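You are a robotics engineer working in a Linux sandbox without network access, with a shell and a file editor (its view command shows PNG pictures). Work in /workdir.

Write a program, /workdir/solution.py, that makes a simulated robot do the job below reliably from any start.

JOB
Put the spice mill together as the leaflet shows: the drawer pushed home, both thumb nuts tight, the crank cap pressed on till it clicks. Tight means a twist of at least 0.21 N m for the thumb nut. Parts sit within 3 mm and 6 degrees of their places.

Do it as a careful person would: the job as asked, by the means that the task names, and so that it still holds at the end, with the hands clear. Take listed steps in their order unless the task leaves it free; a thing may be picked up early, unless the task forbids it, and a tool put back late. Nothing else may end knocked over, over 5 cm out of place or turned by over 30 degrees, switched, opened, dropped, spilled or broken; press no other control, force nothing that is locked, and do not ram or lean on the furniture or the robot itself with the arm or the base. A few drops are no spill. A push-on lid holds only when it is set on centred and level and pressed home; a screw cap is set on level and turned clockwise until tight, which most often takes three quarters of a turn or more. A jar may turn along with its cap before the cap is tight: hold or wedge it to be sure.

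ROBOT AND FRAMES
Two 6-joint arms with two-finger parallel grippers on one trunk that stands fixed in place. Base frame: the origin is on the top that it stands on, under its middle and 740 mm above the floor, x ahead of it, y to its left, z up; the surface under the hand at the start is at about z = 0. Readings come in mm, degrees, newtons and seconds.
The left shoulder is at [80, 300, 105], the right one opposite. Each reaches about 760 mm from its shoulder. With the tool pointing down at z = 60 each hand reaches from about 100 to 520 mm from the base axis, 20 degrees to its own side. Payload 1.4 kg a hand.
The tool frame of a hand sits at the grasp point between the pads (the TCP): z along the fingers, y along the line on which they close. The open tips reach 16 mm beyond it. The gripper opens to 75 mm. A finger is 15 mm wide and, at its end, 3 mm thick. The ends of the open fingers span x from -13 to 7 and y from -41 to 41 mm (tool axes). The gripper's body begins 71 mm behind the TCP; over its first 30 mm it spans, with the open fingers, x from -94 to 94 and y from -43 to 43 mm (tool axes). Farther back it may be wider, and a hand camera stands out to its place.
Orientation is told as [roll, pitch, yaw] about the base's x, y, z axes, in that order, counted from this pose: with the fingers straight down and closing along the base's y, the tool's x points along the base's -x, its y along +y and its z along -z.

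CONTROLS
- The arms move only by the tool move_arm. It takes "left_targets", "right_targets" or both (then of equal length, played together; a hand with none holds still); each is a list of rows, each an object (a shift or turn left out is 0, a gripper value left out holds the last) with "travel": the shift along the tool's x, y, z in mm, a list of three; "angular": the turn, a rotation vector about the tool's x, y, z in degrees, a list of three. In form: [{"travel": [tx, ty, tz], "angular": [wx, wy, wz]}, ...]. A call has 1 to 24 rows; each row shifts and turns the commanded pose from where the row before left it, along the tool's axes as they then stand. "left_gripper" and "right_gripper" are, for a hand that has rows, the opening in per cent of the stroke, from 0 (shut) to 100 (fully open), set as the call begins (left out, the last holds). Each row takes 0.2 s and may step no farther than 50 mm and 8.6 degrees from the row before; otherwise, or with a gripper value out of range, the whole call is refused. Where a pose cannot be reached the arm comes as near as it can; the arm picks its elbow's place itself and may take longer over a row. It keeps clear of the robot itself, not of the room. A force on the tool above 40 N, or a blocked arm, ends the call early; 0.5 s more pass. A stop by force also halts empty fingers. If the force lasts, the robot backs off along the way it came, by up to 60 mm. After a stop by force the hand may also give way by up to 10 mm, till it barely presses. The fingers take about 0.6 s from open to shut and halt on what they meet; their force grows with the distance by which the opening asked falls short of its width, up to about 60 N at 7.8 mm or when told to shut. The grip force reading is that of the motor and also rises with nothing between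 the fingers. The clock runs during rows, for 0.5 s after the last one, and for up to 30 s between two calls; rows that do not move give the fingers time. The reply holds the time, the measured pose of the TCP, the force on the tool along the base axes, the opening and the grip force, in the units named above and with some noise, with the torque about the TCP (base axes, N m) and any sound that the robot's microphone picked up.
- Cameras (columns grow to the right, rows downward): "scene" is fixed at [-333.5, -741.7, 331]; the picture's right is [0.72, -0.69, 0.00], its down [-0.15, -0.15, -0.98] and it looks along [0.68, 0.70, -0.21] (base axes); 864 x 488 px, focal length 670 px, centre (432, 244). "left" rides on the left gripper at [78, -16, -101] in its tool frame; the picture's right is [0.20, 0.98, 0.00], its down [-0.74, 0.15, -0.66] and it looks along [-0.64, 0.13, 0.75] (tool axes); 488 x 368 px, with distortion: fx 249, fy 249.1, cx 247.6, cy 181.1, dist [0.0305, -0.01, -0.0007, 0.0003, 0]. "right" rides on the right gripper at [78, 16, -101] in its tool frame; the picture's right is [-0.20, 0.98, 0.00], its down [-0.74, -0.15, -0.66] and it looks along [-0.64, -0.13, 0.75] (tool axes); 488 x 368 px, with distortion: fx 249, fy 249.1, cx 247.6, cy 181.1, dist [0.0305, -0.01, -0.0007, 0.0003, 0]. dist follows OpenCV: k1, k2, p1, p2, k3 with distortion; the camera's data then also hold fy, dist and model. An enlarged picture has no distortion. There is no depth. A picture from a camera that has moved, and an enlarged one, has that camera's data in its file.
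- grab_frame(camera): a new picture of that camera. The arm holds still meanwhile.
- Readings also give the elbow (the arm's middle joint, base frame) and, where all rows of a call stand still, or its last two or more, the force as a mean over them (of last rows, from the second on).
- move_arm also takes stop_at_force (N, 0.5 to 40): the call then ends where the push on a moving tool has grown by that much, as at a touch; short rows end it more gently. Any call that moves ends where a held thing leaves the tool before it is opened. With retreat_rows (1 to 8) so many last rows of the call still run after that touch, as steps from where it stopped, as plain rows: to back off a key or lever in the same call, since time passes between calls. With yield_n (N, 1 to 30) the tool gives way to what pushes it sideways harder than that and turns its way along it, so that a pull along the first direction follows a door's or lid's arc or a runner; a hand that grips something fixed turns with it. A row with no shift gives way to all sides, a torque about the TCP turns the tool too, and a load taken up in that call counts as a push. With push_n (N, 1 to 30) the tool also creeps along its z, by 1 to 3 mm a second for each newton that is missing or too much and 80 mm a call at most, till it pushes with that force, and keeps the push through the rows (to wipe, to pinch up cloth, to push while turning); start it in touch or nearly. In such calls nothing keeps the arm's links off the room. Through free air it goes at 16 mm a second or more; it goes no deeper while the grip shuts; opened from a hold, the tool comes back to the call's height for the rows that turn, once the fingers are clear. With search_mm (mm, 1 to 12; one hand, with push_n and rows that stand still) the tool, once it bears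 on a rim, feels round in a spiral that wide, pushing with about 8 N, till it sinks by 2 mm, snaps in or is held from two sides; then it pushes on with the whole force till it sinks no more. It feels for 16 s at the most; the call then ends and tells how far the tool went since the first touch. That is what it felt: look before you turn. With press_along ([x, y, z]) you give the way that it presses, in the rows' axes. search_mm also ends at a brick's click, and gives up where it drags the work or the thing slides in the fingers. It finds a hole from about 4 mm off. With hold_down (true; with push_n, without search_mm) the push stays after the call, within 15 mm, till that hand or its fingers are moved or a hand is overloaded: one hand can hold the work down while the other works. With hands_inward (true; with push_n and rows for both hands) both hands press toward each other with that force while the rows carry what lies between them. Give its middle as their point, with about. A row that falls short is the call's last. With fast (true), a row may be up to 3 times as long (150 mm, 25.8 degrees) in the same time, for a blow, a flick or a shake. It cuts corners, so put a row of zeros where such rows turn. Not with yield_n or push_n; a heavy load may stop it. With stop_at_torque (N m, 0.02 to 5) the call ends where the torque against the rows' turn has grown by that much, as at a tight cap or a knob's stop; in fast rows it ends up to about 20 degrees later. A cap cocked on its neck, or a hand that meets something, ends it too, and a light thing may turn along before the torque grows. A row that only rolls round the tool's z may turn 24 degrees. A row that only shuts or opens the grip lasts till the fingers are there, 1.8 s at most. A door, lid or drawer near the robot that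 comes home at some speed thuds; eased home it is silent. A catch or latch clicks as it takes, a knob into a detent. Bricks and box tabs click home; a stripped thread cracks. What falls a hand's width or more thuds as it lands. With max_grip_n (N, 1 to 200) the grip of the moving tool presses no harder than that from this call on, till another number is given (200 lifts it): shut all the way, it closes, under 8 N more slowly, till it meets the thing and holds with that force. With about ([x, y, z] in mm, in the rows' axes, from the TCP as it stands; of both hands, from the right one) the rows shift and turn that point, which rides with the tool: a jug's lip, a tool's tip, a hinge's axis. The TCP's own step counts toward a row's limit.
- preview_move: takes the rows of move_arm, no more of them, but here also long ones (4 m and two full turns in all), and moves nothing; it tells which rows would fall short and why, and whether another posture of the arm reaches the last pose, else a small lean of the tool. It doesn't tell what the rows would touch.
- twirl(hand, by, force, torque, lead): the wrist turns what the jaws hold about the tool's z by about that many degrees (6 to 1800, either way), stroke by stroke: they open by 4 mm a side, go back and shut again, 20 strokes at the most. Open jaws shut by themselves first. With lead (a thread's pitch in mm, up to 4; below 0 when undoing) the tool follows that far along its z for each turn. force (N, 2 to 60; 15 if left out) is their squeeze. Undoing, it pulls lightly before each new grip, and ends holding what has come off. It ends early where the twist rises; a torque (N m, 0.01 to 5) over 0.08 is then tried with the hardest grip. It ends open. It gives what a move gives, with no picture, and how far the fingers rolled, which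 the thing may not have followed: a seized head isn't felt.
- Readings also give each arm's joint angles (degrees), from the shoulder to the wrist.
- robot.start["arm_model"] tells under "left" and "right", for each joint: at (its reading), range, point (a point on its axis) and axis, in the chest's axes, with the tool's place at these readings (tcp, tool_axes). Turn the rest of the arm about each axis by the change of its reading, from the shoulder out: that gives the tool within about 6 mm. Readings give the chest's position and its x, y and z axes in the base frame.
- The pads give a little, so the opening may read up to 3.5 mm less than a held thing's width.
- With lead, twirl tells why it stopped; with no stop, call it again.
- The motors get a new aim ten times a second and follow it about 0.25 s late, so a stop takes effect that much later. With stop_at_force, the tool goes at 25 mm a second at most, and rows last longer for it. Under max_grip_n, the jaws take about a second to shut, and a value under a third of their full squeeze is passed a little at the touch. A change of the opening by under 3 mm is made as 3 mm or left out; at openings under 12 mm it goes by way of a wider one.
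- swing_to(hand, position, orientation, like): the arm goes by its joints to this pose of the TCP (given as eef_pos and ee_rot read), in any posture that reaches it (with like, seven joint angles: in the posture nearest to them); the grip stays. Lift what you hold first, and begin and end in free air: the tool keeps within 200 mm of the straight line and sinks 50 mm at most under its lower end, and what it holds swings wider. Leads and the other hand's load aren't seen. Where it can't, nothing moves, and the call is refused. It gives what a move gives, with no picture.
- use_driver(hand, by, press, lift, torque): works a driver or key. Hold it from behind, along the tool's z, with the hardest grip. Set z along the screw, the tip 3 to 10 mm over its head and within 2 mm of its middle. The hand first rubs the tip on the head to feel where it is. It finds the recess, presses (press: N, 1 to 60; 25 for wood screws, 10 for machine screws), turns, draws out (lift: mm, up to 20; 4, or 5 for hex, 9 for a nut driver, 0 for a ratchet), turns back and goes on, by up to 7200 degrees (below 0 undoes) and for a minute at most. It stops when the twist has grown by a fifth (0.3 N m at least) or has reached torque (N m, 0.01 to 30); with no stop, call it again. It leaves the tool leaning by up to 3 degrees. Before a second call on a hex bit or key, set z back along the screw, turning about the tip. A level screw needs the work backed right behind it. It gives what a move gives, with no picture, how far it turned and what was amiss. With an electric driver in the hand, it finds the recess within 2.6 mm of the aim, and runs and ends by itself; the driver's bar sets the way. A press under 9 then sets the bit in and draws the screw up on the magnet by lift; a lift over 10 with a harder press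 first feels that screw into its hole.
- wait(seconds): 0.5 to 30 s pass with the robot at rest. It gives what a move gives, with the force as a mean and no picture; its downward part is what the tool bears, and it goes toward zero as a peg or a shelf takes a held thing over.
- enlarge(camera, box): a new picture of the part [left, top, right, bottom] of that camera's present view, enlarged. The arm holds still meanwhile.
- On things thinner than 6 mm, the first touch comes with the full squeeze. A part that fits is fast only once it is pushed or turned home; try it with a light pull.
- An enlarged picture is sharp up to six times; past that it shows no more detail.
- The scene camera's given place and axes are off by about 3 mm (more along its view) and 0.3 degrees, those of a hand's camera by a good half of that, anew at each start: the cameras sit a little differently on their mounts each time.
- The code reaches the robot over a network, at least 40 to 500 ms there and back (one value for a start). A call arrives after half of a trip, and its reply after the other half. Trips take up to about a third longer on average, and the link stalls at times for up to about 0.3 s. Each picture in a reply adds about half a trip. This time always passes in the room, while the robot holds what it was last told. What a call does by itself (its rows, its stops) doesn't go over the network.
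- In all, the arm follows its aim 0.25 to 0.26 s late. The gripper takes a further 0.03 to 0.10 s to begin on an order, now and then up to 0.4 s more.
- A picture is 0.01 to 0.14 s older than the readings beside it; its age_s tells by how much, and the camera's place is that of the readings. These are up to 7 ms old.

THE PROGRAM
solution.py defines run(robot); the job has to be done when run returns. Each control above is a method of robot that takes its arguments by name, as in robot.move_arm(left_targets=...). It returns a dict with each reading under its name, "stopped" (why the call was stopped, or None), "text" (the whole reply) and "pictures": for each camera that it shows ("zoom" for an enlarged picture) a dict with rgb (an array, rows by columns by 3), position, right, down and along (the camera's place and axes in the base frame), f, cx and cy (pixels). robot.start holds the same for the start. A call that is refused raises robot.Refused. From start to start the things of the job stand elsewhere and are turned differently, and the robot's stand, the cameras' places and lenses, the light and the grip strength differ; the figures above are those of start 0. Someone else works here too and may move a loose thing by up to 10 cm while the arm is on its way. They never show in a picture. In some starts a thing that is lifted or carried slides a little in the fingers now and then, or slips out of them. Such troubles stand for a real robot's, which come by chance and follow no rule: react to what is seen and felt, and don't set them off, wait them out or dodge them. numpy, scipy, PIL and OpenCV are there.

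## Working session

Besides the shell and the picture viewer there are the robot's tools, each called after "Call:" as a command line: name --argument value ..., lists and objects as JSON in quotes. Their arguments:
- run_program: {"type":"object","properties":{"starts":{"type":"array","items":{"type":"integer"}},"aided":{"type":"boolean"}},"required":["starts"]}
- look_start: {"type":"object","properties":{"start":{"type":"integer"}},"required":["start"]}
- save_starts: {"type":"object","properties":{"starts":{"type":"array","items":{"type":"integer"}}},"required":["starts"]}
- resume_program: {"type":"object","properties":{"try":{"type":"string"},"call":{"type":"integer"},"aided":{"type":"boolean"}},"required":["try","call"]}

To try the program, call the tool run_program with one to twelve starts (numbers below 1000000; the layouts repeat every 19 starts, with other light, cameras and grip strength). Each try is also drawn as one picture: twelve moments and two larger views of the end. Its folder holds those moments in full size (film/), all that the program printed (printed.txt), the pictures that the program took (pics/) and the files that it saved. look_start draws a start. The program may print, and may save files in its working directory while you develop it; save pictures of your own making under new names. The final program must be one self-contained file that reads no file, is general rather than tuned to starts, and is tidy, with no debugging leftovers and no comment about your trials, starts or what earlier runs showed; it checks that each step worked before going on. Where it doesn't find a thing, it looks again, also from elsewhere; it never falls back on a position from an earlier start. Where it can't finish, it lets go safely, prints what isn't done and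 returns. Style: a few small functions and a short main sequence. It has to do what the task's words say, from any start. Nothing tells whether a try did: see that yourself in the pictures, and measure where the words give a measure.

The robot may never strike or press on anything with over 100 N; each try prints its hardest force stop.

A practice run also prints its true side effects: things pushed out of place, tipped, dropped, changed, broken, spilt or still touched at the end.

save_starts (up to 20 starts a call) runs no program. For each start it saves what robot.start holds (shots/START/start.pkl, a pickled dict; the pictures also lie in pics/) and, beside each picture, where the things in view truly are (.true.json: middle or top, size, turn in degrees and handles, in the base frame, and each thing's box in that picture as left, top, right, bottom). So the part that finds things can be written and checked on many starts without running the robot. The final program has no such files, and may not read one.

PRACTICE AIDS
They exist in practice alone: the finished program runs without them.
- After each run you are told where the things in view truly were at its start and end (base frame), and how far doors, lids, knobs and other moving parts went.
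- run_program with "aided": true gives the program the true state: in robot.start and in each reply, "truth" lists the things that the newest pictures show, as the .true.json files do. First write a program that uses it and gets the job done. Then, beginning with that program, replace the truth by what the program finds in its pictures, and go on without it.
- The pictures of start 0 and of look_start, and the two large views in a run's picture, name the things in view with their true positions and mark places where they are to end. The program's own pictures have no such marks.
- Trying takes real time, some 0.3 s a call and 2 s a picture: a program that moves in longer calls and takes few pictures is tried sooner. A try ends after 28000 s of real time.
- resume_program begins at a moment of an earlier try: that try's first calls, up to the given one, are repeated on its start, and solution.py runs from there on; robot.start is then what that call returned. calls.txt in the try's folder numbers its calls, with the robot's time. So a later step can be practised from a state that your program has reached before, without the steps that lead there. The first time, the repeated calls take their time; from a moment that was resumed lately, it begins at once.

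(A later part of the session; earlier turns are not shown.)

```bash
cd /workdir; cat src/00* src/10* src/20* 2>/dev/null
```

```text
"""Puts the spice mill together with two arms and their hand cameras.

The arms are calibrated on the mill body, the parts are found by fitting their models to picture
edges, and each part is then picked, measured in the hand, lined up, put in place and checked.
Units are mm and degrees; poses are 4 x 4 matrices in the base frame, often stacked in arrays.
"""
import cv2
import numpy as np
from scipy.optimize import least_squares
from scipy.spatial import ConvexHull
from scipy.spatial.transform import Rotation

X, Y, Z = 0, 1, 2
UP = np.array([0.0, 0.0, 1.0])
RANDOM = np.random.default_rng(0)


class Trouble(Exception):
    """An attempt did not work out; the step may be tried again."""


# ---------------------------------------------------------------- geometry

def shift(x=0.0, y=0.0, z=0.0):
    x, y, z = np.broadcast_arrays(x, y, z)
    pose = np.tile(np.eye(4), x.shape + (1, 1))
    pose[..., :3, 3] = np.stack([x, y, z], -1)
    return pose


def turn(axis, degrees):
    angle = np.radians(degrees)
    pose = np.tile(np.eye(4), np.shape(angle) + (1, 1))
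    i, j = (axis + 1) % 3, (axis + 2) % 3
    pose[..., i, i] = pose[..., j, j] = np.cos(angle)
    pose[..., j, i], pose[..., i, j] = np.sin(angle), -np.sin(angle)
    return pose


def twist(motion, centre=(0, 0, 0)):
    """The pose that turns about centre by the rotation vector motion[3:] and shifts by motion[:3]."""
    pose = np.eye(4)
    pose[:3, :3] = Rotation.from_rotvec(motion[3:], degrees=True).as_matrix()
    pose[:3, 3] = np.add(motion[:3], centre) - pose[:3, :3] @ centre
    return pose


def untwist(pose):
    rotation = Rotation.from_matrix(pose[..., :3, :3]).as_rotvec(degrees=True)
    return np.concatenate([pose[..., :3, 3], rotation], -1)


def inverse(pose):
    out = np.array(pose)
    out[..., :3, :3] = np.swapaxes(pose[..., :3, :3], -1, -2)
    out[..., :3, 3:] = -out[..., :3, :3] @ pose[..., :3, 3:]
    return out


def apply(pose, points):
    points = np.asarray(points, float)
    if points.ndim == 1:
        return pose[..., :3, :3] @ points + pose[..., :3, 3]
    return points @ np.swapaxes(pose[..., :3, :3], -1, -2) + pose[..., None, :3, 3]


def length(vectors):
    return np.linalg.norm(vectors, axis=-1)


def unit(vectors):
    return vectors / (length(vectors)[..., None] + 1e-12)


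def angle_between(a, b):
    return np.degrees(np.arccos(np.clip((unit(a) * unit(b)).sum(-1), -1, 1)))


def swing(a, b, centre=(0, 0, 0)):
    """The least turn about centre that takes direction a to direction b."""
    return twist(np.r_[0, 0, 0, unit(np.cross(a, b) + 1e-9) * angle_between(a, b)], centre)


def combine(*stacks):
    """All products of one pose from each stack."""
    poses = np.eye(4)[None]
    for stack in stacks:
        poses = (poses[:, None] @ np.reshape(stack, (-1, 4, 4))[None]).reshape(-1, 4, 4)
    return poses


def box(x0, x1, y0, y1, z0, z1):
    return np.array([(x, y, z) for x in (x0, x1) for y in (y0, y1) for z in (z0, z1)], float)


def lathe(*profile, x=0.0, y=0.0):
    """Corners of a convex turned piece, from pairs of radius and height."""
    angles = np.radians(np.arange(0, 360, 10))
    return np.concatenate([np.c_[x + r * np.cos(angles), y + r * np.sin(angles), np.full(36, z)]
                           for r, z in profile])


def cylinder(radius, z0, z1, x=0.0, y=0.0):
    return lathe((radius, z0), (radius, z1), x=x, y=y)


class Shape:
    """Convex pieces less convex bores, with points along the edges that a camera may see."""

    def __init__(self, pieces, bores=(), step=1.5):
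        self.pieces = list(pieces)
        hulls = [ConvexHull(corners) for corners in [*pieces, *bores]]
        planes = [np.unique(hull.equations.round(6) + 0.0, axis=0) for hull in hulls]
        self.solids, self.bores = planes[:len(pieces)], planes[len(pieces):]
        corners = np.concatenate(self.pieces)
        self.low, self.high = corners.min(0), corners.max(0)
        self.middle, self.size = (self.low + self.high) / 2, length(self.high - self.low)
        rows = np.concatenate([self.edge_rows(hull, i >= len(pieces), step) for i, hull in enumerate(hulls)])
        rows = rows[abs(self.distance(rows[:, :3])) < 0.05]
        self.points, self.tangents, self.face_a, self.face_b = np.split(rows[:, :12], 4, axis=1)
        self.in_bore, self.sharp = rows[:, 12] > 0, (self.face_a * self.face_b).sum(1) < 0.85

    @staticmethod
    def edge_rows(hull, is_bore, step):
        rows, normals = [], hull.equations[:, :3]
        for i, neighbours in enumerate(hull.neighbors):
            for corner, j in enumerate(neighbours):
                if i < j and normals[i] @ normals[j] < (0.85 if is_bore else 0.99999):
                    a, b = hull.points[np.delete(hull.simplices[i], corner)]
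                    count = max(1, round(length(b - a) / step))
                    rest = np.r_[unit(b - a), normals[i], normals[j], is_bore]
                    along = (np.arange(count)[:, None] + 0.5) / count
                    rows.append(np.c_[a + (b - a) * along, np.tile(rest, (count, 1))])
        return np.concatenate(rows)

    def distance(self, points):
        def outside(planes):
            return (points @ planes[:, :3].T + planes[:, 3]).max(1)
        distance = np.min([outside(planes) for planes in self.solids], 0)
        for planes in self.bores:
            distance = np.maximum(distance, -outside(planes))
        return distance

    def hides(self, eye, points, grow=-0.12):
        """Which of the points the shape hides from the eye."""
        def span(planes, grow):
            rate = (points - eye) @ planes[:, :3].T + 1e-12
            meet = -(planes[:, :3] @ eye + planes[:, 3] - grow) / rate
            return np.where(rate < 0, meet, 0).max(1).clip(0), np.where(rate > 0, meet, 1).min(1).clip(None, 1)
        gaps = [span(planes, -grow) for planes in self.bores]
        hidden = np.zeros(len(points), bool)
        for planes in self.solids:
            enter, leave = span(planes, grow)
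            for gap_start, gap_end in gaps + gaps:
                enter = np.where((gap_start <= enter) & (gap_end > enter), gap_end, enter)
            hidden |= enter < leave
        return hidden

    def outline(self, eye, most=700):
        """Indices of the edge points that show as lines from the eye."""
        front_a, front_b = (((eye - self.points) * face).sum(1) > 0 for face in (self.face_a, self.face_b))
        index = np.flatnonzero(self.in_bore | (front_a != front_b) | (self.sharp & front_a))
        index = index[np.linspace(0, len(index) - 1, min(most, len(index))).astype(int)]
        return index[~self.hides(eye, self.points[index])]

    def cloud(self, spacing):
        """Points spread over the edges, for collision tests."""
        return self.points[np.unique((self.points / spacing).round(), axis=0, return_index=True)[1]]


class Body:
    """A shape at a pose."""

    def __init__(self, shape, pose):
        self.shape, self.pose = shape, pose

    @property
    def middle(self):
        return apply(self.pose, self.shape.middle)

    def distance(self, points, within=60.0):
        """Distance of the points from the body, exact only when it is less than within."""
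        local = apply(inverse(self.pose), points)
        distance = np.maximum(self.shape.low - local, local - self.shape.high).max(-1)
        near = distance < within
        if near.any():
            distance[near] = self.shape.distance(local[near])
        return distance

    def hides(self, eye, points, grow=-0.12):
        back = inverse(self.pose)
        rays = unit(points - eye)
        near = length(np.cross(self.middle - eye, rays)) < self.shape.size / 2 + abs(grow)
        if near.any():
            near[near] = self.shape.hides(apply(back, eye), apply(back, points[near]), grow)
        return near


# ---------------------------------------------------------------- models

ROD_Y, ROD_TOP, SHAFT_TOP, DECK, BOARD_TOP = 48.0, 175.0, 199.0, 72.0, 12.0
RODS = (ROD_Y, -ROD_Y)


def drum(radius, z0, z1, bevel=0.5):
    return lathe((radius - bevel, z0), (radius, z0 + bevel), (radius, z1 - bevel), (radius - bevel, z1))


def mouth(radius, z, depth):
    """The chamfer of a bore that goes on from height z in the direction of depth."""
    return lathe((radius + abs(depth), z), (radius, z + depth))


def tube(radius, bore, height):
    return Shape([drum(radius, 0, height)], [cylinder(bore, 0, height), mouth(bore, 0, 1), mouth(bore, height, -1)])


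MILL = Shape(
    [box(-54.9, 54.9, -65.9, 65.9, 62.2, DECK), box(-94.4, 60.9, -71.4, 71.4, 3.2, 11.3),
     box(-51.4, 51.4, 30.5, 61.7, 11.3, 62.2), box(-51.4, 51.4, -61.7, -30.5, 11.3, 62.2),
     box(-50.75, -36.6, -35.2, 35.2, 71, DECK + 0.04), *(cylinder(2.75, DECK, ROD_TOP - 0.3, y=y) for y in RODS)],
    [cylinder(7.05, 62.2, DECK), *(cylinder(2.6, 62.2, DECK, x=x) for x in (15.5, -15.5))], step=2)
DRAWER = Shape(
    [box(0, 86.5, -28.2, 28.2, 0, 35.5), box(-5.6, 0, -35.7, 35.7, 0, 45.6),
     *(apply(shift(z=25.8) @ turn(Y, -90), piece)
       for piece in (cylinder(4.7, 5.6, 19), lathe((4.7, 18.2), (8.7, 21.8), (8.7, 35), (7.8, 36))))],
    [box(4.2, 83.3, -24.2, 24.2, 3, 35.5)], step=2)
BUSH = Shape([drum(6.5, 0, 9), drum(12, 8, 17)], [cylinder(4.3, 0, 17), mouth(4.3, 17, -1.2)], step=1)
SHAFT = Shape([lathe((2.7, 0), (4, 1.7), (4, 14)), lathe((16, 14), (6.6, 36)), cylinder(4, 36, 115.5),
               cylinder(3.4, 115.5, 122), lathe((2.45, 122), (2.45, 130.7), (1.5, 132))], step=1)
SQUARE = Shape([cylinder(4, 105, 115.5), box(-2.85, 2.85, -2.85, 2.85, 115.5, 122)], step=0.4)
BURR = Shape([drum(29, 0, 38), box(-11, 11, -60, 60, 0, 8)],
             [cylinder(19.9, 0, 38), cylinder(26, 32, 38), *(cylinder(3.75, 0, 8, y=y) for y in RODS)])
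HOPPER = Shape([drum(25.3, 0, 48)], [cylinder(22.1, 0, 48)])
PILLAR, SPACER, RING = tube(8, 3.5, 72), tube(9, 4.5, 14), tube(17, 4.5, 9)
BRIDGE = Shape([box(-11, 11, -60, 60, 0, 8)], [cylinder(4.5, 0, 8), *(cylinder(3.5, 0, 8, y=y) for y in RODS)])
NUT = Shape([drum(8, 0, 5), drum(14, 4, 14)], [cylinder(3.3, 0, 14), mouth(3.3, 0, 1), mouth(3.3, 14, -1)], step=1)
CRANK = Shape([box(-11, 11, -11, 11, 0, 8), box(-7, 7, -77, -10, 0, 8), cylinder(5, 8, 16, y=-69.3),
               lathe((5, 14.5), (11.7, 26), (11.7, 34.6), (10.7, 37.8), (3.8, 42), y=-69.3)],
              [box(-3.3, 3.3, -3.3, 3.3, 0, 8)])
CAP = Shape([lathe((9.5, 0), (10, 0.5), (10, 13), (5, 17))], [cylinder(2.9, 0, 9), mouth(2.9, 0, 1)], step=1)

BOARD = box(-145, 145, -120, 120, 2, BOARD_TOP)
BURR_BOARD = Shape([BOARD, cylinder(11.6, BOARD_TOP, 20.3, -90, -70), cylinder(9, BOARD_TOP, 28, 90, -70)], step=4)
PARTS_BOARD = Shape([BOARD, *(box(x - 20, x + 20, y - 3.8, y + 3.8, BOARD_TOP, 20)
                              for x, y in ((-100, 60), (-100, 0), (35, 55), (35, -5))),
                     *(cylinder(2.75, BOARD_TOP, 40, 100, y) for y in (-20, -80))], step=4)
UNSEEN = Shape([box(110, 600, -750, 750, 0, 150)], step=99)
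BACKDROP = Shape([np.array([(x + 0.5 * z, y, z) for x in (140, 400) for y in (-600, 600) for z in (0, 330)])], step=99)
STAND = Shape([cylinder(58, 0, 120), np.r_[cylinder(32, 90, 100), cylinder(32, 540, 550, x=-160)],
               *(box(12, 108, y - 112, y + 112, 0, 22) for y in (300, -300))], step=99)

FINGER_Z, FINGER_BACK, FINGER_THICK = (-80, -50, -33, -10, 16), (-98, -98, -60, -30, -6), (25, 25, 18, 7, 2.2)
FINGER_RIBS = [box(x, 6, 0, thick, z, z) for z, x, thick in zip(FINGER_Z, FINGER_BACK, FINGER_THICK)]
FINGERS = [Shape([np.concatenate(ribs) * (1, side, 1) for ribs in (FINGER_RIBS[:4], FINGER_RIBS[3:])], step=99)
           for side in (1, -1)]
PALM = Shape([box(-98, 7, -43, 43, -90, -57)], step=99)
LIMBS = [Shape(pieces, step=99) for pieces in (
    [box(-70, 50, -50, 50, -105, 50)], [box(-45, 45, -45, 45, -264, 45)],
    [np.r_[box(-92, -12, -40, 40, -250, -215), box(-42, 42, -42, 42, 0, 42)]], [box(-110, 42, -42, 42, -74, 42)],
    [cylinder(38, -205, -90, x=-44), box(-108, 0, -24, 24, -124, -90), box(0, 108, -38, 38, -132, -84)])]
```

```bash
cd /workdir; cat src/30* src/40*
```

```text
# ---------------------------------------------------------------- pictures

def camera_pose(picture):
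    left, _, right = np.linalg.svd(np.c_[picture["right"], picture["down"], picture["along"]])
    pose = shift(*picture["position"])
    pose[:3, :3] = left @ right
    return pose


class View:
    """A picture without distortion, the pose of its camera, and the hand that blocks part of it."""

    def __init__(self, picture, pose, blockers=()):
        self.pose, self.blockers, self.rgb = pose, list(blockers), picture["rgb"]
        self.focal = np.array([picture["f"], picture.get("fy", picture["f"])])
        self.centre = np.array([picture["cx"], picture["cy"]]) - 0.5
        self.size = np.array(self.rgb.shape[1::-1])
        if "dist" in picture:
            matrix = np.c_[np.diag(self.focal), self.centre].tolist() + [[0, 0, 1]]
            self.rgb = cv2.undistort(self.rgb, np.array(matrix, float), np.array(picture["dist"], float))
        tone = np.log(cv2.GaussianBlur(self.rgb.astype(np.float32), (0, 0), 0.9) + 25)
        self.slopes = [cv2.Scharr(tone, -1, *order) / 32 for order in ((1, 0), (0, 1))]

    @property
    def eye(self):
        return self.pose[:3, 3]

    def project(self, points):
        local = (points - self.eye) @ self.pose[:3, :3]
        return local[..., :2] / local[..., 2:].clip(1) * self.focal + self.centre

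    def rays(self, pixels):
        flat = (pixels - self.centre) / self.focal
        return np.concatenate([flat, np.ones_like(flat[..., :1])], -1) @ self.pose[:3, :3].T

    def holds(self, pixels, border=3):
        return ((pixels > border) & (pixels < self.size - 1 - border)).all(-1)

    def sees(self, points, others=()):
        """Which points lie in the picture and are hidden neither by the hand nor by the others."""
        seen = self.holds(self.project(points))
        for body, grow in [(body, 0.8) for body in self.blockers] + [(body, -0.12) for body in others]:
            if seen.any():
                seen[seen] = ~body.hides(self.eye, points[seen], grow)
        return seen

    def edges(self, shape, pose, others=(), most=700):
        """Indices of the shape's edge points that this view shows."""
        index = shape.outline(apply(inverse(pose), self.eye), most)
        return index[self.sees(apply(pose, shape.points[index]), others)]

    def lines(self, shape, pose, index):
        """Pixels of these edge points and the directions across their edges."""
        points = apply(pose, shape.points[index])
        pixels = self.project(points)
        along = unit(self.project(points + 0.1 * shape.tangents[index] @ pose[:3, :3].T) - pixels)
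        return pixels, along[:, ::-1] * (-1, 1)

    def contrast(self, pixels, across):
        """How much the colour changes across, and not along, each edge at each of its pixels."""
        gx, gy = (cv2.remap(slope, pixels.astype(np.float32), None, cv2.INTER_LINEAR) for slope in self.slopes)
        nx, ny = across.astype(np.float32).T[:, :, None, None]
        return length(gx * nx + gy * ny) - 0.7 * length(gy * nx - gx * ny)

    def snap(self, pixels, across, reach):
        """The nearest clear edge for each pixel, with a weight."""
        steps = np.arange(-int(2 * reach + 2), int(2 * reach + 2) + 1)
        profile = self.contrast(pixels[:, None] + steps[:, None] * across[:, None], across)
        before, here, after = profile[:, :-2], profile[:, 1:-1], profile[:, 2:]
        strength = saturate(here) * ((here > before) & (here >= after) & (here > 0.008))
        best = np.arange(len(pixels)), (strength * np.exp(-0.5 * (steps[1:-1] / reach) ** 2)).argmax(1)
        bend = np.minimum(before[best] - 2 * here[best] + after[best], -1e-9)
        offset = steps[1:-1][best[1]] + np.clip(0.5 * (before[best] - after[best]) / bend, -1, 1)
        return pixels + offset[:, None] * across, strength[best]


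def saturate(contrast):
    contrast = contrast.clip(0)
    return contrast / (contrast + 0.03)


class Fit:
    """Moves bodies, as one, till their edges lie on those in the views.

    It gives the motion, a score from 0 to 1 and the information matrix of the motion about centre.
    spread is the expected shift and turn, and doubt is how far from the model edges are sought, in mm.
    """

    def __init__(self, views, bodies, centre, spread, doubt, others=()):
        prior = np.diag(1 / np.repeat(spread, 6 // len(spread)) ** 2.0)
        found, self.score, self.information = np.zeros(6), 0.0, prior
        widest = doubt * max(view.focal[0] / length(view.eye - centre) for view in views)
        for reach in [*np.geomspace(max(widest, 2), 1, 7), 1]:
            moved = [Body(body.shape, twist(found, centre) @ body.pose) for body in bodies]
            rows = [self.measure(view, body, [b for b in [*moved, *others] if b is not body], centre, reach)
                    for view in views for body in moved]
            rows = np.concatenate(rows)
            if len(rows) < 12:
                break
            slope, miss, strength = rows[:, :6], rows[:, 6], rows[:, 7]
            for _ in range(4):
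                weight = strength / (1 + (miss / (0.6 * reach)) ** 2) ** 2 / 4
                self.information = slope.T @ (slope * weight[:, None]) + prior
                step = -np.linalg.solve(self.information, slope.T @ (weight * miss) + prior @ found)
                found, miss = found + step, miss + slope @ step
            self.score = np.mean(strength * np.exp(-0.5 * miss ** 2))
        self.motion = twist(found, centre)

    @staticmethod
    def measure(view, body, others, centre, reach):
        index = view.edges(body.shape, body.pose, others)
        if not len(index):
            return np.zeros((0, 8))
        points = apply(body.pose, body.shape.points[index])
        pixels, across = view.lines(body.shape, body.pose, index)
        targets, strength = view.snap(pixels, across, reach)
        slope = np.stack([((view.project(points + d) - pixels) * across).sum(1) for d in np.eye(3) / 100], 1) * 100
        return np.c_[slope, np.radians(np.cross(points - centre, slope)), ((pixels - targets) * across).sum(1), strength]


def slide(view, bodies, reach, others=()):
    """The best score, and its turn about the eye, when the bodies' edges are slid over the picture."""
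    lines = [view.lines(body.shape, body.pose, view.edges(
        body.shape, body.pose, [b for b in [*bodies, *others] if b is not body], 400)) for body in bodies]
    pixels, across = (np.concatenate(column) for column in zip(*lines))
    if len(pixels) < 12:
        return 0.0, np.eye(4)
    steps = np.arange(-reach, reach + 1)
    offsets = np.stack(np.meshgrid(steps, steps), -1).reshape(-1, 2)
    scores = saturate(view.contrast(pixels[:, None] + offsets, across)).mean(0)
    scores = cv2.GaussianBlur(scores.reshape(len(steps), -1), (0, 0), 1).ravel()
    middle = pixels.mean(0)
    return scores.max(), swing(view.rays(middle), view.rays(middle + offsets[scores.argmax()]), view.eye)


# ---------------------------------------------------------------- arms

DOWN = turn(Y, 180)
UPPER_ARM, FOREARM, ELBOW_BEND, WRIST = 264.0, 252.24, 13.76, 74.0
FLANGE_TO_TCP = shift(44.0, 0, 166.1)
LIMITS = np.array([(-140, 140), (-52, 116), (30, 173), (-87, 87), (-87, 87), (-117, 117)], float)
REST = np.array([0.0, -38, 102, 58, 0, 0])
FRICTION = np.array([0.33, 0.6, 0.3, 0.45, 0.35, 0.4])
STIFFNESS = np.array([1.4, 1.4, 1.4, 0.175, 0.175, 0.175])
STROKE = 75.0


def frames(joints):
    """Frames of shoulder, elbow, wrist, flange and tool, from the foot of the arm."""
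    q = np.moveaxis(joints, -1, 0)
    shoulder = turn(Z, q[0]) @ shift(20, 0, 105)
    elbow = shoulder @ turn(Y, q[1]) @ shift(z=UPPER_ARM)
    wrist = elbow @ turn(Y, q[2] - ELBOW_BEND) @ shift(z=FOREARM)
    flange = wrist @ turn(Y, q[3] + ELBOW_BEND) @ shift(z=WRIST)
    return shoulder, elbow, wrist, flange, flange @ turn(X, -q[4]) @ turn(Z, -q[5]) @ FLANGE_TO_TCP


def joints_for(tool):
    """The joint angles for a tool pose given from the foot of the arm; nan where there are none."""
    x, y, z = np.moveaxis((tool @ inverse(FLANGE_TO_TCP))[..., :3, 3], -1, 0)
    heading = np.degrees(np.arctan2(y, x))
    axes = turn(Z, -heading) @ tool
    pitch = np.arctan2(axes[..., 0, 2], axes[..., 2, 2]) % (2 * np.pi)
    out, up = np.hypot(x, y) - 20 - WRIST * np.sin(pitch), z - 105 - WRIST * np.cos(pitch)
    cosine = (out ** 2 + up ** 2 - UPPER_ARM ** 2 - FOREARM ** 2) / (2 * UPPER_ARM * FOREARM)
    bend = np.arccos(np.where(abs(cosine) < 1, cosine, np.nan))
    lean = np.arctan2(out, up) - np.arctan2(FOREARM * np.sin(bend), UPPER_ARM + FOREARM * cosine)
    rest = np.stack([lean, bend, pitch - lean - bend, np.arcsin(axes[..., 1, 2].clip(-1, 1)),
                     -np.arctan2(axes[..., 1, 0], axes[..., 1, 1])], -1)
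    return np.concatenate([heading[..., None], np.degrees(rest) + (0, ELBOW_BEND, -ELBOW_BEND, 0, 0)], -1)


def leeway(joints):
    """Degrees to the nearest joint limit; negative out of reach."""
    return np.nan_to_num(np.minimum(joints - LIMITS[:, 0], LIMITS[:, 1] - joints).min(-1), nan=-99)


def sag(joints):
    """How far the links bend beyond the motors under their weight."""
    q = np.radians(np.moveaxis(joints, -1, 0))
    pitch = q[1] + q[2] + q[3]
    hand = 1.44 * np.sin(pitch)
    forearm = hand + 4.85 * np.sin(q[1] + q[2] - np.radians(ELBOW_BEND))
    sideways = np.sin(q[4]) * np.cos(pitch)
    return np.stack([0 * hand, 0.04 * (forearm + 8.2 * np.sin(q[1])), 0.07 * forearm, 0.2 * hand,
                     0.2 * sideways + 0.12 * np.tanh(10 * sideways), 0 * hand], -1)


def strain(joints, point, force):
    """How far the aims of the motors must lead for a force (N) at this point of the tool frame."""
    joints = np.asarray(joints)[..., None, :]
    rates = apply(frames(joints + np.eye(6) / 10)[-1], point) - apply(frames(joints)[-1], point)
    return np.degrees(rates @ force) / 100 / STIFFNESS


class Arm:
    """One arm: its readings, its calibration, its hand camera and its plain moves."""

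    ERROR_SIZES = np.r_[10, 10, 4, 1, 1, 0.1, [2.0] * 6, [1.2] * 3, [0.15] * 3]

    def __init__(self, robot, name):
        self.robot, self.name = robot, name
        side = 1 if name == "left" else -1
        self.foot, self.rest = shift(60, 300 * side, 0), REST + (25 * side, 0, 0, 0, 0, 0)
        self.errors, self.sightings = np.zeros(18), []
        self.leads, self.adrift = np.array([FRICTION, -FRICTION]), False
        self.load, self.in_hand = None, np.eye(4)
        self.note(robot.start)
        self.aim = self.goal = self.motors
        self.lens = robot.start["pictures"][name]
        self.mount = self.given_mount = inverse(self.foot @ frames(self.motors)[-1]) @ camera_pose(self.lens)

    def note(self, reply):
        pose = shift(*reply[self.name + "_eef_pos"])
        pose[:3, :3] = Rotation.from_euler("xyz", reply[self.name + "_ee_rot"], degrees=True).as_matrix()
        self.motors = joints_for(inverse(self.foot) @ pose @ DOWN)
        self.gap, self.reply = reply[self.name + "_finger_gap"], reply
        if self.load:
            self.load.pose = self.tool @ self.in_hand

    @property
    def joints(self):
        """The motor angles less the play of the first joint."""
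        return self.motors - (0.15 * np.tanh(10 * (self.aim[0] - self.motors[0])), 0, 0, 0, 0, 0)

    def links(self, joints, errors=None):
        errors = self.errors if errors is None else errors
        foot = self.foot @ twist(errors[:6])
        return [foot @ frame for frame in frames(joints + errors[6:12] + sag(joints))]

    @property
    def tool(self):
        return self.links(self.joints)[-1]

    def solve(self, tool):
        joints = joints_for(inverse(self.foot @ twist(self.errors[:6])) @ tool) - self.errors[6:12]
        return joints - sag(joints)

    def learn(self):
        """Fits the errors of the arm and of its camera's mount to the measured camera poses."""
        joints, cameras = (np.array(column) for column in zip(*self.sightings))

        def misses(errors):
            expected = self.links(joints, errors)[-1] @ self.given_mount @ twist(errors[12:])
            miss = untwist(inverse(expected) @ cameras) / (0.6, 0.6, 0.6, 0.12, 0.12, 0.12)
            return np.r_[miss.ravel(), errors / self.ERROR_SIZES]
        self.errors = least_squares(misses, self.errors, loss="soft_l1", f_scale=2, max_nfev=30).x
        self.mount = self.given_mount @ twist(self.errors[12:])

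    def hand(self, tool):
        """The fingers and the palm as bodies."""
        fingers = [Body(shape, tool @ shift(y=side * self.gap / 2)) for shape, side in zip(FINGERS, (1, -1))]
        return fingers + [Body(PALM, tool)]

    def bodies(self, joints):
        links = self.links(joints)
        return [Body(shape, frame) for shape, frame in zip(LIMBS, links)] + self.hand(links[-1])

    def picture(self, target=None, radius=0.0):
        """A view from the hand camera: the whole picture, or the part round a target, enlarged."""
        camera = self.tool @ self.mount
        if target is None:
            picture = self.robot.grab_frame(camera=self.name)["pictures"][self.name]
        else:
            lens = self.lens
            size, (x, y, depth) = np.array(lens["rgb"].shape[1::-1]), apply(inverse(camera), target)
            half = size / 2 * np.clip(2 * lens["f"] * radius / max(depth, 1) / size[1], 1 / 6, 0.95)
            middle = np.clip(np.array([x, y]) / max(depth, 1) * lens["f"] + (lens["cx"], lens["cy"]), half, size - half)
            corners = [int(value) for value in np.r_[middle - half, middle + half]]
            picture = self.robot.enlarge(camera=self.name, box=corners)["pictures"]["zoom"]
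        return View(picture, camera, self.hand(self.tool))

    def send(self, aims, opening=None, **options):
        """Commands the joint angles, one row each, after setting the opening (mm)."""
        poses = frames(np.array([self.aim, *aims]))[-1]
        steps = untwist(inverse(poses[:-1]) @ poses[1:])
        rows = [{"travel": step[:3].tolist(), "angular": step[3:].tolist()} for step in steps]
        for first in range(0, len(rows), 24):
            orders = {self.name + "_targets": rows[first:first + 24]}
            if opening is not None and first == 0:
                orders[self.name + "_gripper"] = float(np.clip(100 * opening / STROKE, 0, 100))
            reply = self.robot.move_arm(**orders, **options)
            self.aim = np.array(aims[:first + 24][-1])
            self.note(reply)
            if reply["stopped"] or "out of reach" in reply["text"]:
                self.aim, self.goal, self.adrift = self.motors, self.motors, True
                raise Trouble(f"the {self.name} arm stopped: {reply['stopped'] or 'out of reach'}")

    def play(self, path, opening=None, push=(0, 0, 0), free=False, **options):
        """Follows the joint angles of the path, with aims that allow for friction, the load and a push (N).

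        A move through free air also teaches the arm how far each joint has to be led either way.
        """
        path = np.array(path)
        rising = 0.5 + 0.5 * np.tanh(np.diff([self.joints, *path], axis=0) / 0.1)
        shares = np.stack([rising, 1 - rising], 1)
        aims = path + (shares * self.leads).sum(1)
        if self.load:
            aims += strain(path, apply(self.in_hand, self.load.shape.middle), self.load.weight * UP + push)
        self.goal = path[-1]
        self.send([*np.linspace(self.aim, aims[0], int(abs(aims[0] - self.aim).max() / 3) + 3)[1:-1], *aims],
                  opening, **options)
        if free:
            self.leads = (self.leads + 0.35 * shares[-1] * (self.goal - self.joints).clip(-1, 1)).clip(-1.5, 1.5)

    def glide(self, *waypoints, pace=1.0):
        """Goes through the waypoints on straight lines in joint space."""
        path = [self.goal]
        for goal in waypoints:
            line = np.linspace(path[-1], goal, 41)
            poses = frames(line)[-1]
            steps = untwist(inverse(poses[:-1]) @ poses[1:])
            rows = 40 * max(length(steps[:, :3]).max() / 33, length(steps[:, 3:]).max() / 6) / pace
            path += list(np.linspace(path[-1], goal, int(rows) + 2)[1:])
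        self.play(path[1:], free=not self.adrift)
        if self.adrift:
            self.reset_aim()

    def line(self, *tools, step=10.0, **options):
        """Goes through the poses on straight lines."""
        poses = [self.tool]
        for tool in tools:
            start, way = poses[-1], untwist(inverse(poses[-1]) @ tool)
            rows = int(max(length(way[:3]), 3 * length(way[3:])) / step) + 1
            poses += [start @ twist(way * (k + 1) / rows) for k in range(rows)]
        path = self.solve(np.array(poses[1:]))
        if leeway(path).min() < -1:
            raise Trouble(f"the {self.name} arm cannot reach that far")
        self.play(path, **options)

    def reach(self, tool, tolerance=1.0, tries=3):
        """Goes straight to the pose through free air, and nudges till it is there."""
        for _ in range(tries):
            self.line(tool, free=True)
            if length(untwist(inverse(tool) @ self.tool) * (1, 1, 1, 0.5, 0.5, 0.5)) < tolerance:
                return

    def reset_aim(self):
        """Commands the aim outright: after a stop it is known only roughly."""
        pose = self.foot @ frames(self.aim)[-1] @ DOWN
        angles = Rotation.from_matrix(pose[:3, :3]).as_euler("xyz", degrees=True)
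        self.note(self.robot.swing_to(hand=self.name, position=pose[:3, 3].tolist(), orientation=angles.tolist()))
        self.adrift = False

    def grip(self, opening, **options):
        self.send([self.aim] * 2, opening, **options)
```

```bash
cd /workdir; cat src/45* src/50* src/60*
```

```text
# ---------------------------------------------------------------- parts

def pinches(width, z0, z1, place=np.eye(4), merit=0.0):
    """Tool poses that pinch a strip from z0 to z1 of the place's axis, with their widths and merits."""
    pitches = np.arange(0, 181, 6)
    if z1 - z0 > 16:
        heights, spots = np.linspace(z0 + 5, z1 - 6, int((z1 - z0) / 12) + 1)[:, None] + 0 * pitches, shift(3, 0, -5)
    else:
        heights = (z0 + z1) / 2 + np.outer((0, 2, 3.5, 5), 2 * np.cos(np.radians(pitches)).clip(-0.5, 0.5))
        spots = shift([-1.5, 2.5], 0, [-11.5, -6])
    tools = combine(shift(z=heights) @ turn(Y, -pitches), DOWN, turn(Z, [0, 180]), spots)
    x, _, z = np.moveaxis(apply(inverse(tools), np.arange(z0, z1, 0.5)[:, None] * UP), -1, 0)
    touch = 0.5 * ((x < 4.5) & (x > np.interp(z, FINGER_Z, FINGER_BACK) + 2) & (abs(z) < 14.5)).sum(1)
    tools, touch = place @ tools[touch >= 3], touch[touch >= 3]
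    side_view = 1 - abs(tools[:, 2, :3] @ (0.61, 0, -0.79))
    return tools, np.full(len(tools), float(width)), merit + 3 * np.log(touch.clip(0, 14)) + 2 * side_view


class Part(Body):
    """A part of the mill: how it may be held, and where and how it goes on.

    seat is its place in the mill's frame, and it comes there from the direction way. At each of the
    gates, so many mm before its seat, it meets a guide. It may be let go up to drop mm above its seat.
    """

    def __init__(self, name, shape, weight, folds, strips, seat, gates, drop=0, way=UP):
        super().__init__(shape, None)
        self.name, self.seat, self.gates, self.drop, self.way = name, shift(*seat), gates, drop, np.array(way)
        self.weight = weight
        self.spins, self.placed = turn(Z, np.arange(folds) * 360 / folds), False
        self.grasps, self.widths, self.merits = (np.concatenate(column) for column in zip(*strips))


def parts_list():
    """The parts in the leaflet's order."""
    knob, across = shift(z=25.8) @ turn(Y, -90), turn(Z, 90)
    return [
        Part("drawer", DRAWER, 0.7, 1, [*(pinches(56.4, 8, 35.5, shift(16) @ turn(Z, yaw)) for yaw in (0, 180)),
                                   *(pinches(9.8, 20, 35.5, shift(-0.7, y) @ turn(Z, yaw), -2)
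                                     for y, yaw in ((-17, 90), (17, 270))),
                                   *(pinches(17.4, 22, 35, knob @ turn(Z, yaw)) for yaw in (150, 180, 210))],
             (-52, 0, 13), [(87, "mill")], drop=48, way=(-1, 0, 0)),
        Part("bush", BUSH, 0.35, 24, [pinches(24, 8, 17)], (0, 0, 64), [(8, "mill")]),
        Part("shaft", SHAFT, 1.1, 24, [pinches(8, 40, 90)], (0, 0, 67), [(14, "bush")]),
        Part("burr", BURR, 3.5, 2, [pinches(58, 8, 38, turn(Z, yaw)) for yaw in range(0, 180, 15)],
             (0, 0, 72), [(127, None), (103, "mill")], drop=24),
        Part("hopper", HOPPER, 1.3, 24, [pinches(50.6, 8, 48)], (0, 0, 104), [(95, None), (6, "burr")]),
        *(Part("pillar", PILLAR, 0.15, 24, [pinches(16, 10, 66)], (0, y, 80), [(95, "mill")], drop=12) for y in RODS),
        Part("bridge", BRIDGE, 1.4, 2, [pinches(22, 0, 8, shift(y=y) @ across, -abs(y) / 20) for y in (-26, -13, 0, 13)],
             (0, 0, 152), [(47, "shaft"), (37, None), (30, None), (23, "mill")]),
        *(Part("nut", NUT, 0.4, 24, [pinches(28, 4, 14)], (0, y, 160), [(15, "mill")]) for y in RODS),
        Part("spacer", SPACER, 0.05, 24, [pinches(18, 0, 14)], (0, 0, 160), [(39, "shaft"), (29, None), (22, None)]),
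        Part("ring", RING, 0.1, 24, [pinches(34, 0, 9)], (0, 0, 174), [(25, "shaft"), (15, None), (8, None)]),
        Part("crank", CRANK, 0.8, 1, [pinches(22, 0, 8, turn(Z, yaw)) for yaw in (90, 270)], (0, 0, 183), [(16, "shaft"), (6, None)]),
        Part("cap", CAP, 0.05, 24, [pinches(20, 0, 13)], (0, 0, 191), [(8, "shaft")])]


# ---------------------------------------------------------------- keeping clear

def finger_spheres():
    rows = []
    for z in (14.9, 11, 7, 2, -4, -11, -20, -30, -42):
        radius, back = max(1.5, 0.62 * np.interp(z, FINGER_Z, FINGER_THICK)), np.interp(z, FINGER_Z, FINGER_BACK)
        count = int((6 - back) / max(3.5, 1.6 * radius)) + 1
        rows += [(x, radius, z, radius) for x in np.linspace(6 - 0.7 * radius, back + 0.9 * radius, count)]
    return np.array(rows)


FINGER_SPHERES = finger_spheres()
HAND_SPHERES = np.array([
    *FINGER_SPHERES, *(FINGER_SPHERES * (1, -1, 1, 1)),
    *((x, y, -63.5, 6.5) for x in np.linspace(-91, 2, 9) for y in np.linspace(-39, 39, 8)),
    *((x, y, -82, 19) for x in np.linspace(-80, -9, 4) for y in (-28, 0, 28)),
    *((-44, 0, z, 37) for z in (-105, -130, -155, -180)), (-85, 0, -100, 24)])
JAW_SIDES = np.r_[np.repeat((0.5, -0.5), len(FINGER_SPHERES)), np.zeros(len(HAND_SPHERES) - 2 * len(FINGER_SPHERES))]


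def hand_spheres(arm, gaps, cargo):
    """Centres in the tool frame, for each gap, and radii that cover the hand, its camera and its cargo."""
    camera = apply(arm.mount, (0, 0, -10))
    centres = HAND_SPHERES[:, :3] + np.multiply.outer(np.outer(gaps, JAW_SIDES), (0, 1, 0))
    rest = np.r_[np.linspace((-16, 0, -121), camera, 8), cargo]
    return (np.concatenate([centres, np.broadcast_to(rest, (len(gaps), *rest.shape))], 1),
            np.r_[HAND_SPHERES[:, 3], [11] * 7, 23, np.full(len(cargo), 4.0)])


def link_spheres(links):
    """Centres and radii that cover base, upper arm, forearm and wrist."""
    shoulder, elbow, wrist, flange, _ = links
    spots = [(shoulder, (-20, 0, -60), 50), (shoulder, (0, 0, 0), 50),
             *((elbow, (0, 0, z), 40) for z in (-220, -176, -132, -88, -44)), (elbow, (0, 0, 0), 50),
             *((wrist, (x, 0, z), 38) for x, z in ((-52, -215), (-44, -175), (-33, -130), (-22, -85), (-11, -42))),
             (wrist, (0, 0, 0), 45), (flange, (-66, 0, 0), 46)]
    return np.stack([apply(frame, spot) for frame, spot, _ in spots], -2), np.array([r for *_, r in spots], float)


def clearance(arm, joints, gaps, bodies, cargo=np.zeros((0, 3)), enough=12.0):
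    """The room, up to enough mm, that the arm has at each row of joints; negative on a collision."""
    room = np.full(len(joints), -99.0)
    within = leeway(joints) >= 0
    if not within.any():
        return room
    links = arm.links(joints[within])
    centres, radii = hand_spheres(arm, np.broadcast_to(gaps, len(joints))[within], cargo)
    hand, (limbs, limb_radii) = apply(links[-1], centres), link_spheres(links)
    coarse = (radii > 15) | (np.arange(len(radii)) % 9 == 0)
    least = (length(hand[:, coarse, None] - limbs[:, None, :10]) - radii[coarse, None] - limb_radii[:10]).min((1, 2)) - 9
    points, radii = np.concatenate([hand, limbs[:, 4:]], 1), np.r_[radii, limb_radii[4:] + 5]
    least = np.minimum(least, (points[..., 2] - radii).min(1))
    for body in bodies:
        near = (least > -3) & (body.distance(links[-1][:, :3, 3], 0) < 450)
        if near.any():
            least[near] = np.minimum(least[near], (body.distance(points[near], radii + enough) - radii).min(1))
    room[within] = least.clip(None, enough)
    return room


class Cell:
    """Both arms and all that is known to stand round them."""

    def __init__(self, robot):
        self.arms = [Arm(robot, name) for name in ("left", "right")]
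        self.mill, self.backdrop, self.unseen = Body(MILL, None), Body(BACKDROP, None), Body(UNSEEN, np.eye(4))
        self.boards = [Body(BURR_BOARD, None), Body(PARTS_BOARD, None)]
        self.parts = parts_list()

    def other(self, arm):
        return self.arms[arm is self.arms[0]]

    def occluders(self, *without):
        return [body for body in (self.mill, *self.boards, *self.parts) if body.pose is not None and body not in without]

    def things(self, *without):
        keep_out = [body for body in (self.backdrop, self.unseen, Body(STAND, np.eye(4))) if body.pose is not None]
        return self.occluders(*without) + keep_out

    def around(self, arm, *without):
        """All that this arm may run into."""
        other = self.other(arm)
        return self.things(arm.load, *without) + other.bodies(other.joints)

    def when_alone(self, arm, *without):
        """All that this arm may run into once the other one is parked."""
        other = self.other(arm)
        return self.things(*without) + other.bodies(other.rest)[:2]

    def move_mill(self, motion):
        for body in [self.mill, *(part for part in self.parts if part.placed)]:
            body.pose = motion @ body.pose

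    def route(self, arm, goal):
        """Waypoints from the arm's aim to the goal that keep clear of everything."""
        bodies = self.around(arm)
        cargo = apply(arm.in_hand, arm.load.shape.cloud(6)) if arm.load else np.zeros((0, 3))

        def room(joints):
            return clearance(arm, joints, arm.gap, bodies, cargo)

        def is_clear(*waypoints):
            path = np.concatenate([np.linspace(a, b, int(abs(b - a).max() / 2) + 2)
                                   for a, b in zip(waypoints, waypoints[1:])])
            tools = frames(path)[-1][:, :3, 3]
            needed = np.minimum(np.minimum(ends[0] - 1 + length(tools - tools[0]) / 10,
                                           ends[1] - 1 + length(tools - tools[-1]) / 10), 11)
            return all((room(path[k::4]) >= needed[k::4]).all() for k in range(min(4, len(path))))

        start = arm.goal.clip(*LIMITS.T)
        ends = room(np.array([start, goal])).clip(None, 3)
        if is_clear(start, goal):
            return [goal]
        tucked = [np.r_[end[0], REST[1:4], end[4:]] for end in (start, goal)]
        mix = RANDOM.random((300, 1))
        vias = start * mix + goal * (1 - mix) + RANDOM.normal(size=(300, 6)) * 14 - (0, 14, 6, 0, 0, 0)
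        vias = vias[room(vias) > 11]
        vias = vias[np.argsort(abs(vias - start).max(1) + abs(vias - goal).max(1))]
        raised = [end - (0, 12, 4, 4, 0, 0) for end in (start, goal)]
        for waypoints in [*([via] for via in vias[:30:2]), raised, tucked, [raised[0], *tucked, raised[1]],
                          *([raised[0], via, raised[1]] for via in vias[:40]), *([via] for via in vias[30:])]:
            if is_clear(start, *waypoints, goal):
                return [*waypoints, goal]
        raise Trouble(f"the {arm.name} arm finds no clear way")

    def travel(self, arm, goal):
        arm.glide(*self.route(arm, goal), pace=0.8 if arm.load else 1.0)

    def park(self, arm):
        if abs(arm.rest - arm.goal).max() > 1:
            self.travel(arm, arm.rest)

    def viewpoints(self, arm, target, distances, count=6000):
        """Joint angles and camera places that have the target in the free part of the picture."""
        spread = RANDOM.uniform(-1, 1, (7, count))
        tools = turn(Z, 180 * spread[0]) @ turn(Y, 80 * abs(spread[1])) @ DOWN @ turn(Z, 180 * spread[2])
        sight = unit(np.c_[0.2 * spread[3], -0.38 + 0.1 * spread[4], np.ones(count)])
        spots = apply(arm.mount, sight * np.interp(spread[5], (-1, 1), distances)[:, None])
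        tools[:, :3, 3] = target - (tools[:, :3, :3] @ spots[..., None])[..., 0]
        joints = arm.solve(tools)
        within = leeway(joints) > 3
        return joints[within], (tools[within] @ arm.mount)[:, :3, 3]

    def look_from(self, arm, target, distances, merit, spare=10.0, keep_off=()):
        """Takes the arm to the clear viewpoint that has the most merit(directions to the eye)."""
        joints, eyes = self.viewpoints(arm, target, distances)
        order = np.argsort(abs(joints - arm.goal).max(1) / 250 - merit(unit(eyes - target)))
        bodies = self.around(arm)
        for batch in np.array_split(order, len(order) // 40 + 1):
            for i in batch[clearance(arm, joints[batch], arm.gap, [*bodies, *keep_off], enough=spare + 1) > spare]:
                if not any(body.hides(eyes[i], target[None], 3.0)[0] and body.distance(target[None])[0] > 3
                           for body in bodies + arm.bodies(joints[i])[:3]):
                    try:
                        route = self.route(arm, joints[i])
                    except Trouble:
                        continue
                    return arm.glide(*route)
        raise Trouble(f"the {arm.name} arm finds no place to look from")


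# ---------------------------------------------------------------- calibration

def rise(arm):
    """Lifts the hand straight up, tilting it as far as the wrist needs, and shuts the fingers."""
    path = [arm.solve(shift(z=h) @ twist((0, 0, 0, *(-0.3 * h * frames(arm.aim)[0][:3, 1])), arm.tool[:3, 3]) @ arm.tool)
            for h in np.linspace(25, 125, 5)]
    arm.play(path)
    arm.reset_aim()
    arm.grip(0)


def top_view(view, height, low, high, scale):
    """The picture laid on a level plane: its colours, their points, and where the camera sees it."""
    points = np.stack([*np.meshgrid(*(np.arange(a, b, scale) for a, b in zip(low, high)), indexing="ij")], -1)
    points = np.dstack([points, np.full(points.shape[:2], height)])
    return cv2.remap(view.rgb, view.project(points).astype(np.float32), None, cv2.INTER_LINEAR), points


def sight_mill(view, pose, reach):
    """Fits the mill body in one view from a rough pose. Gives the score and the fitted pose."""
    body = Body(MILL, pose)
    rolls = [twist(np.r_[0, 0, 0, roll * unit(body.middle - view.eye)], view.eye) for roll in (0, -2.5, 2.5, -5, 5)]
    starts = [(*slide(view, [Body(MILL, roll @ pose)], reach), roll) for roll in rolls[:1 if reach < 20 else 5]]
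    _, slid, roll = max(starts, key=lambda start: start[0])
    pose = slid @ roll @ pose
    fit = Fit([view], [Body(MILL, pose)], apply(pose, MILL.middle), (15, 4), 5)
    return fit.score, fit.motion @ pose


def mill_guesses(view):
    """Poses of the mill body under the largest green patches of the view."""
    colours, points = top_view(view, DECK, (150, -450), (560, 450), 4)
    red, green, blue = np.moveaxis(colours + 4.0, -1, 0)
    share = cv2.blur(((green > 1.17 * red) & (green > 0.85 * blue) & (blue > 0.9 * red)) * 1.0, (35, 31))
    for _ in range(3):
        best = np.unravel_index(share.argmax(), share.shape)
        if share[best] < 0.3:
            return
        plateau = (share > 0.93 * share[best]) & (length(points - points[best]) < 90)
        share[length(points - points[best]) < 90] = 0
        yield shift(*points[plateau].mean(0)[:2])


def find_mill(cell):
    for arm, y in [(arm, y) for y in (0, -150, 150) for arm in cell.arms]:
        cell.look_from(arm, np.array([370.0, y, DECK]), (330, 420), lambda way: way[:, 2], spare=25)
        view = arm.picture()
        for guess in mill_guesses(view):
            for yaw in (0, -15, 15, -30, 30):
                score, pose = sight_mill(view, guess @ turn(Z, yaw), 24)
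                if score > 0.45:
                    centre = apply(pose, (0, 0, DECK))
                    centre = view.eye + (centre - view.eye) * (DECK - view.eye[2]) / (centre[2] - view.eye[2])
                    cell.mill = Body(MILL, shift(*centre[:2]) @ turn(Z, np.degrees(np.arctan2(pose[1, 0], pose[0, 0]))))
                    cell.backdrop.pose = cell.mill.pose
                    return
    raise Trouble("the mill body is not to be seen")


def calibrate(cell, arm, wanted=8):
    """Learns the arm's errors from views of the mill body out of many directions."""
    middle, ways = apply(cell.mill.pose, (-10, 0, 80)), []

    def novelty(way):
        return np.min([angle_between(way, old) / 40 for old in ways] + [1 + way[:, 2]], 0)

    for _ in range(2 * wanted):
        known = len(arm.sightings) > 1
        cell.look_from(arm, middle, (230, 330) if known else (290, 380), novelty, spare=12 if known else 25)
        view = arm.picture(middle, 105 if known else 135)
        ways.append(unit(view.eye - middle))
        score, pose = sight_mill(view, cell.mill.pose, 14 if known else 44)
        if score > 0.45:
            arm.sightings.append((arm.joints, cell.mill.pose @ inverse(pose) @ view.pose))
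            arm.learn()
        if len(arm.sightings) == wanted:
            return
    raise Trouble(f"the {arm.name} arm could not be calibrated")


def square_up(cell):
    """Moves the mill's pose, and all that is measured from it, till the arms' feet are where they belong."""
    for _ in range(3):
        left, right = (arm.foot[:3, 3] + arm.errors[:3] for arm in cell.arms)
        x, y, _ = (left + right) / 2
        motion = shift(60) @ turn(Z, np.degrees(np.arctan2(*(left - right)[:2]))) @ shift(-x, -y)
        cell.mill.pose = cell.backdrop.pose = motion @ cell.mill.pose
        for arm in cell.arms:
            arm.sightings = [(joints, motion @ camera) for joints, camera in arm.sightings]
            arm.learn()


def prepare(cell):
    for arm in cell.arms:
        rise(arm)
    find_mill(cell)
    for arm in cell.arms:
        cell.park(cell.other(arm))
        calibrate(cell, arm)
    square_up(cell)
```

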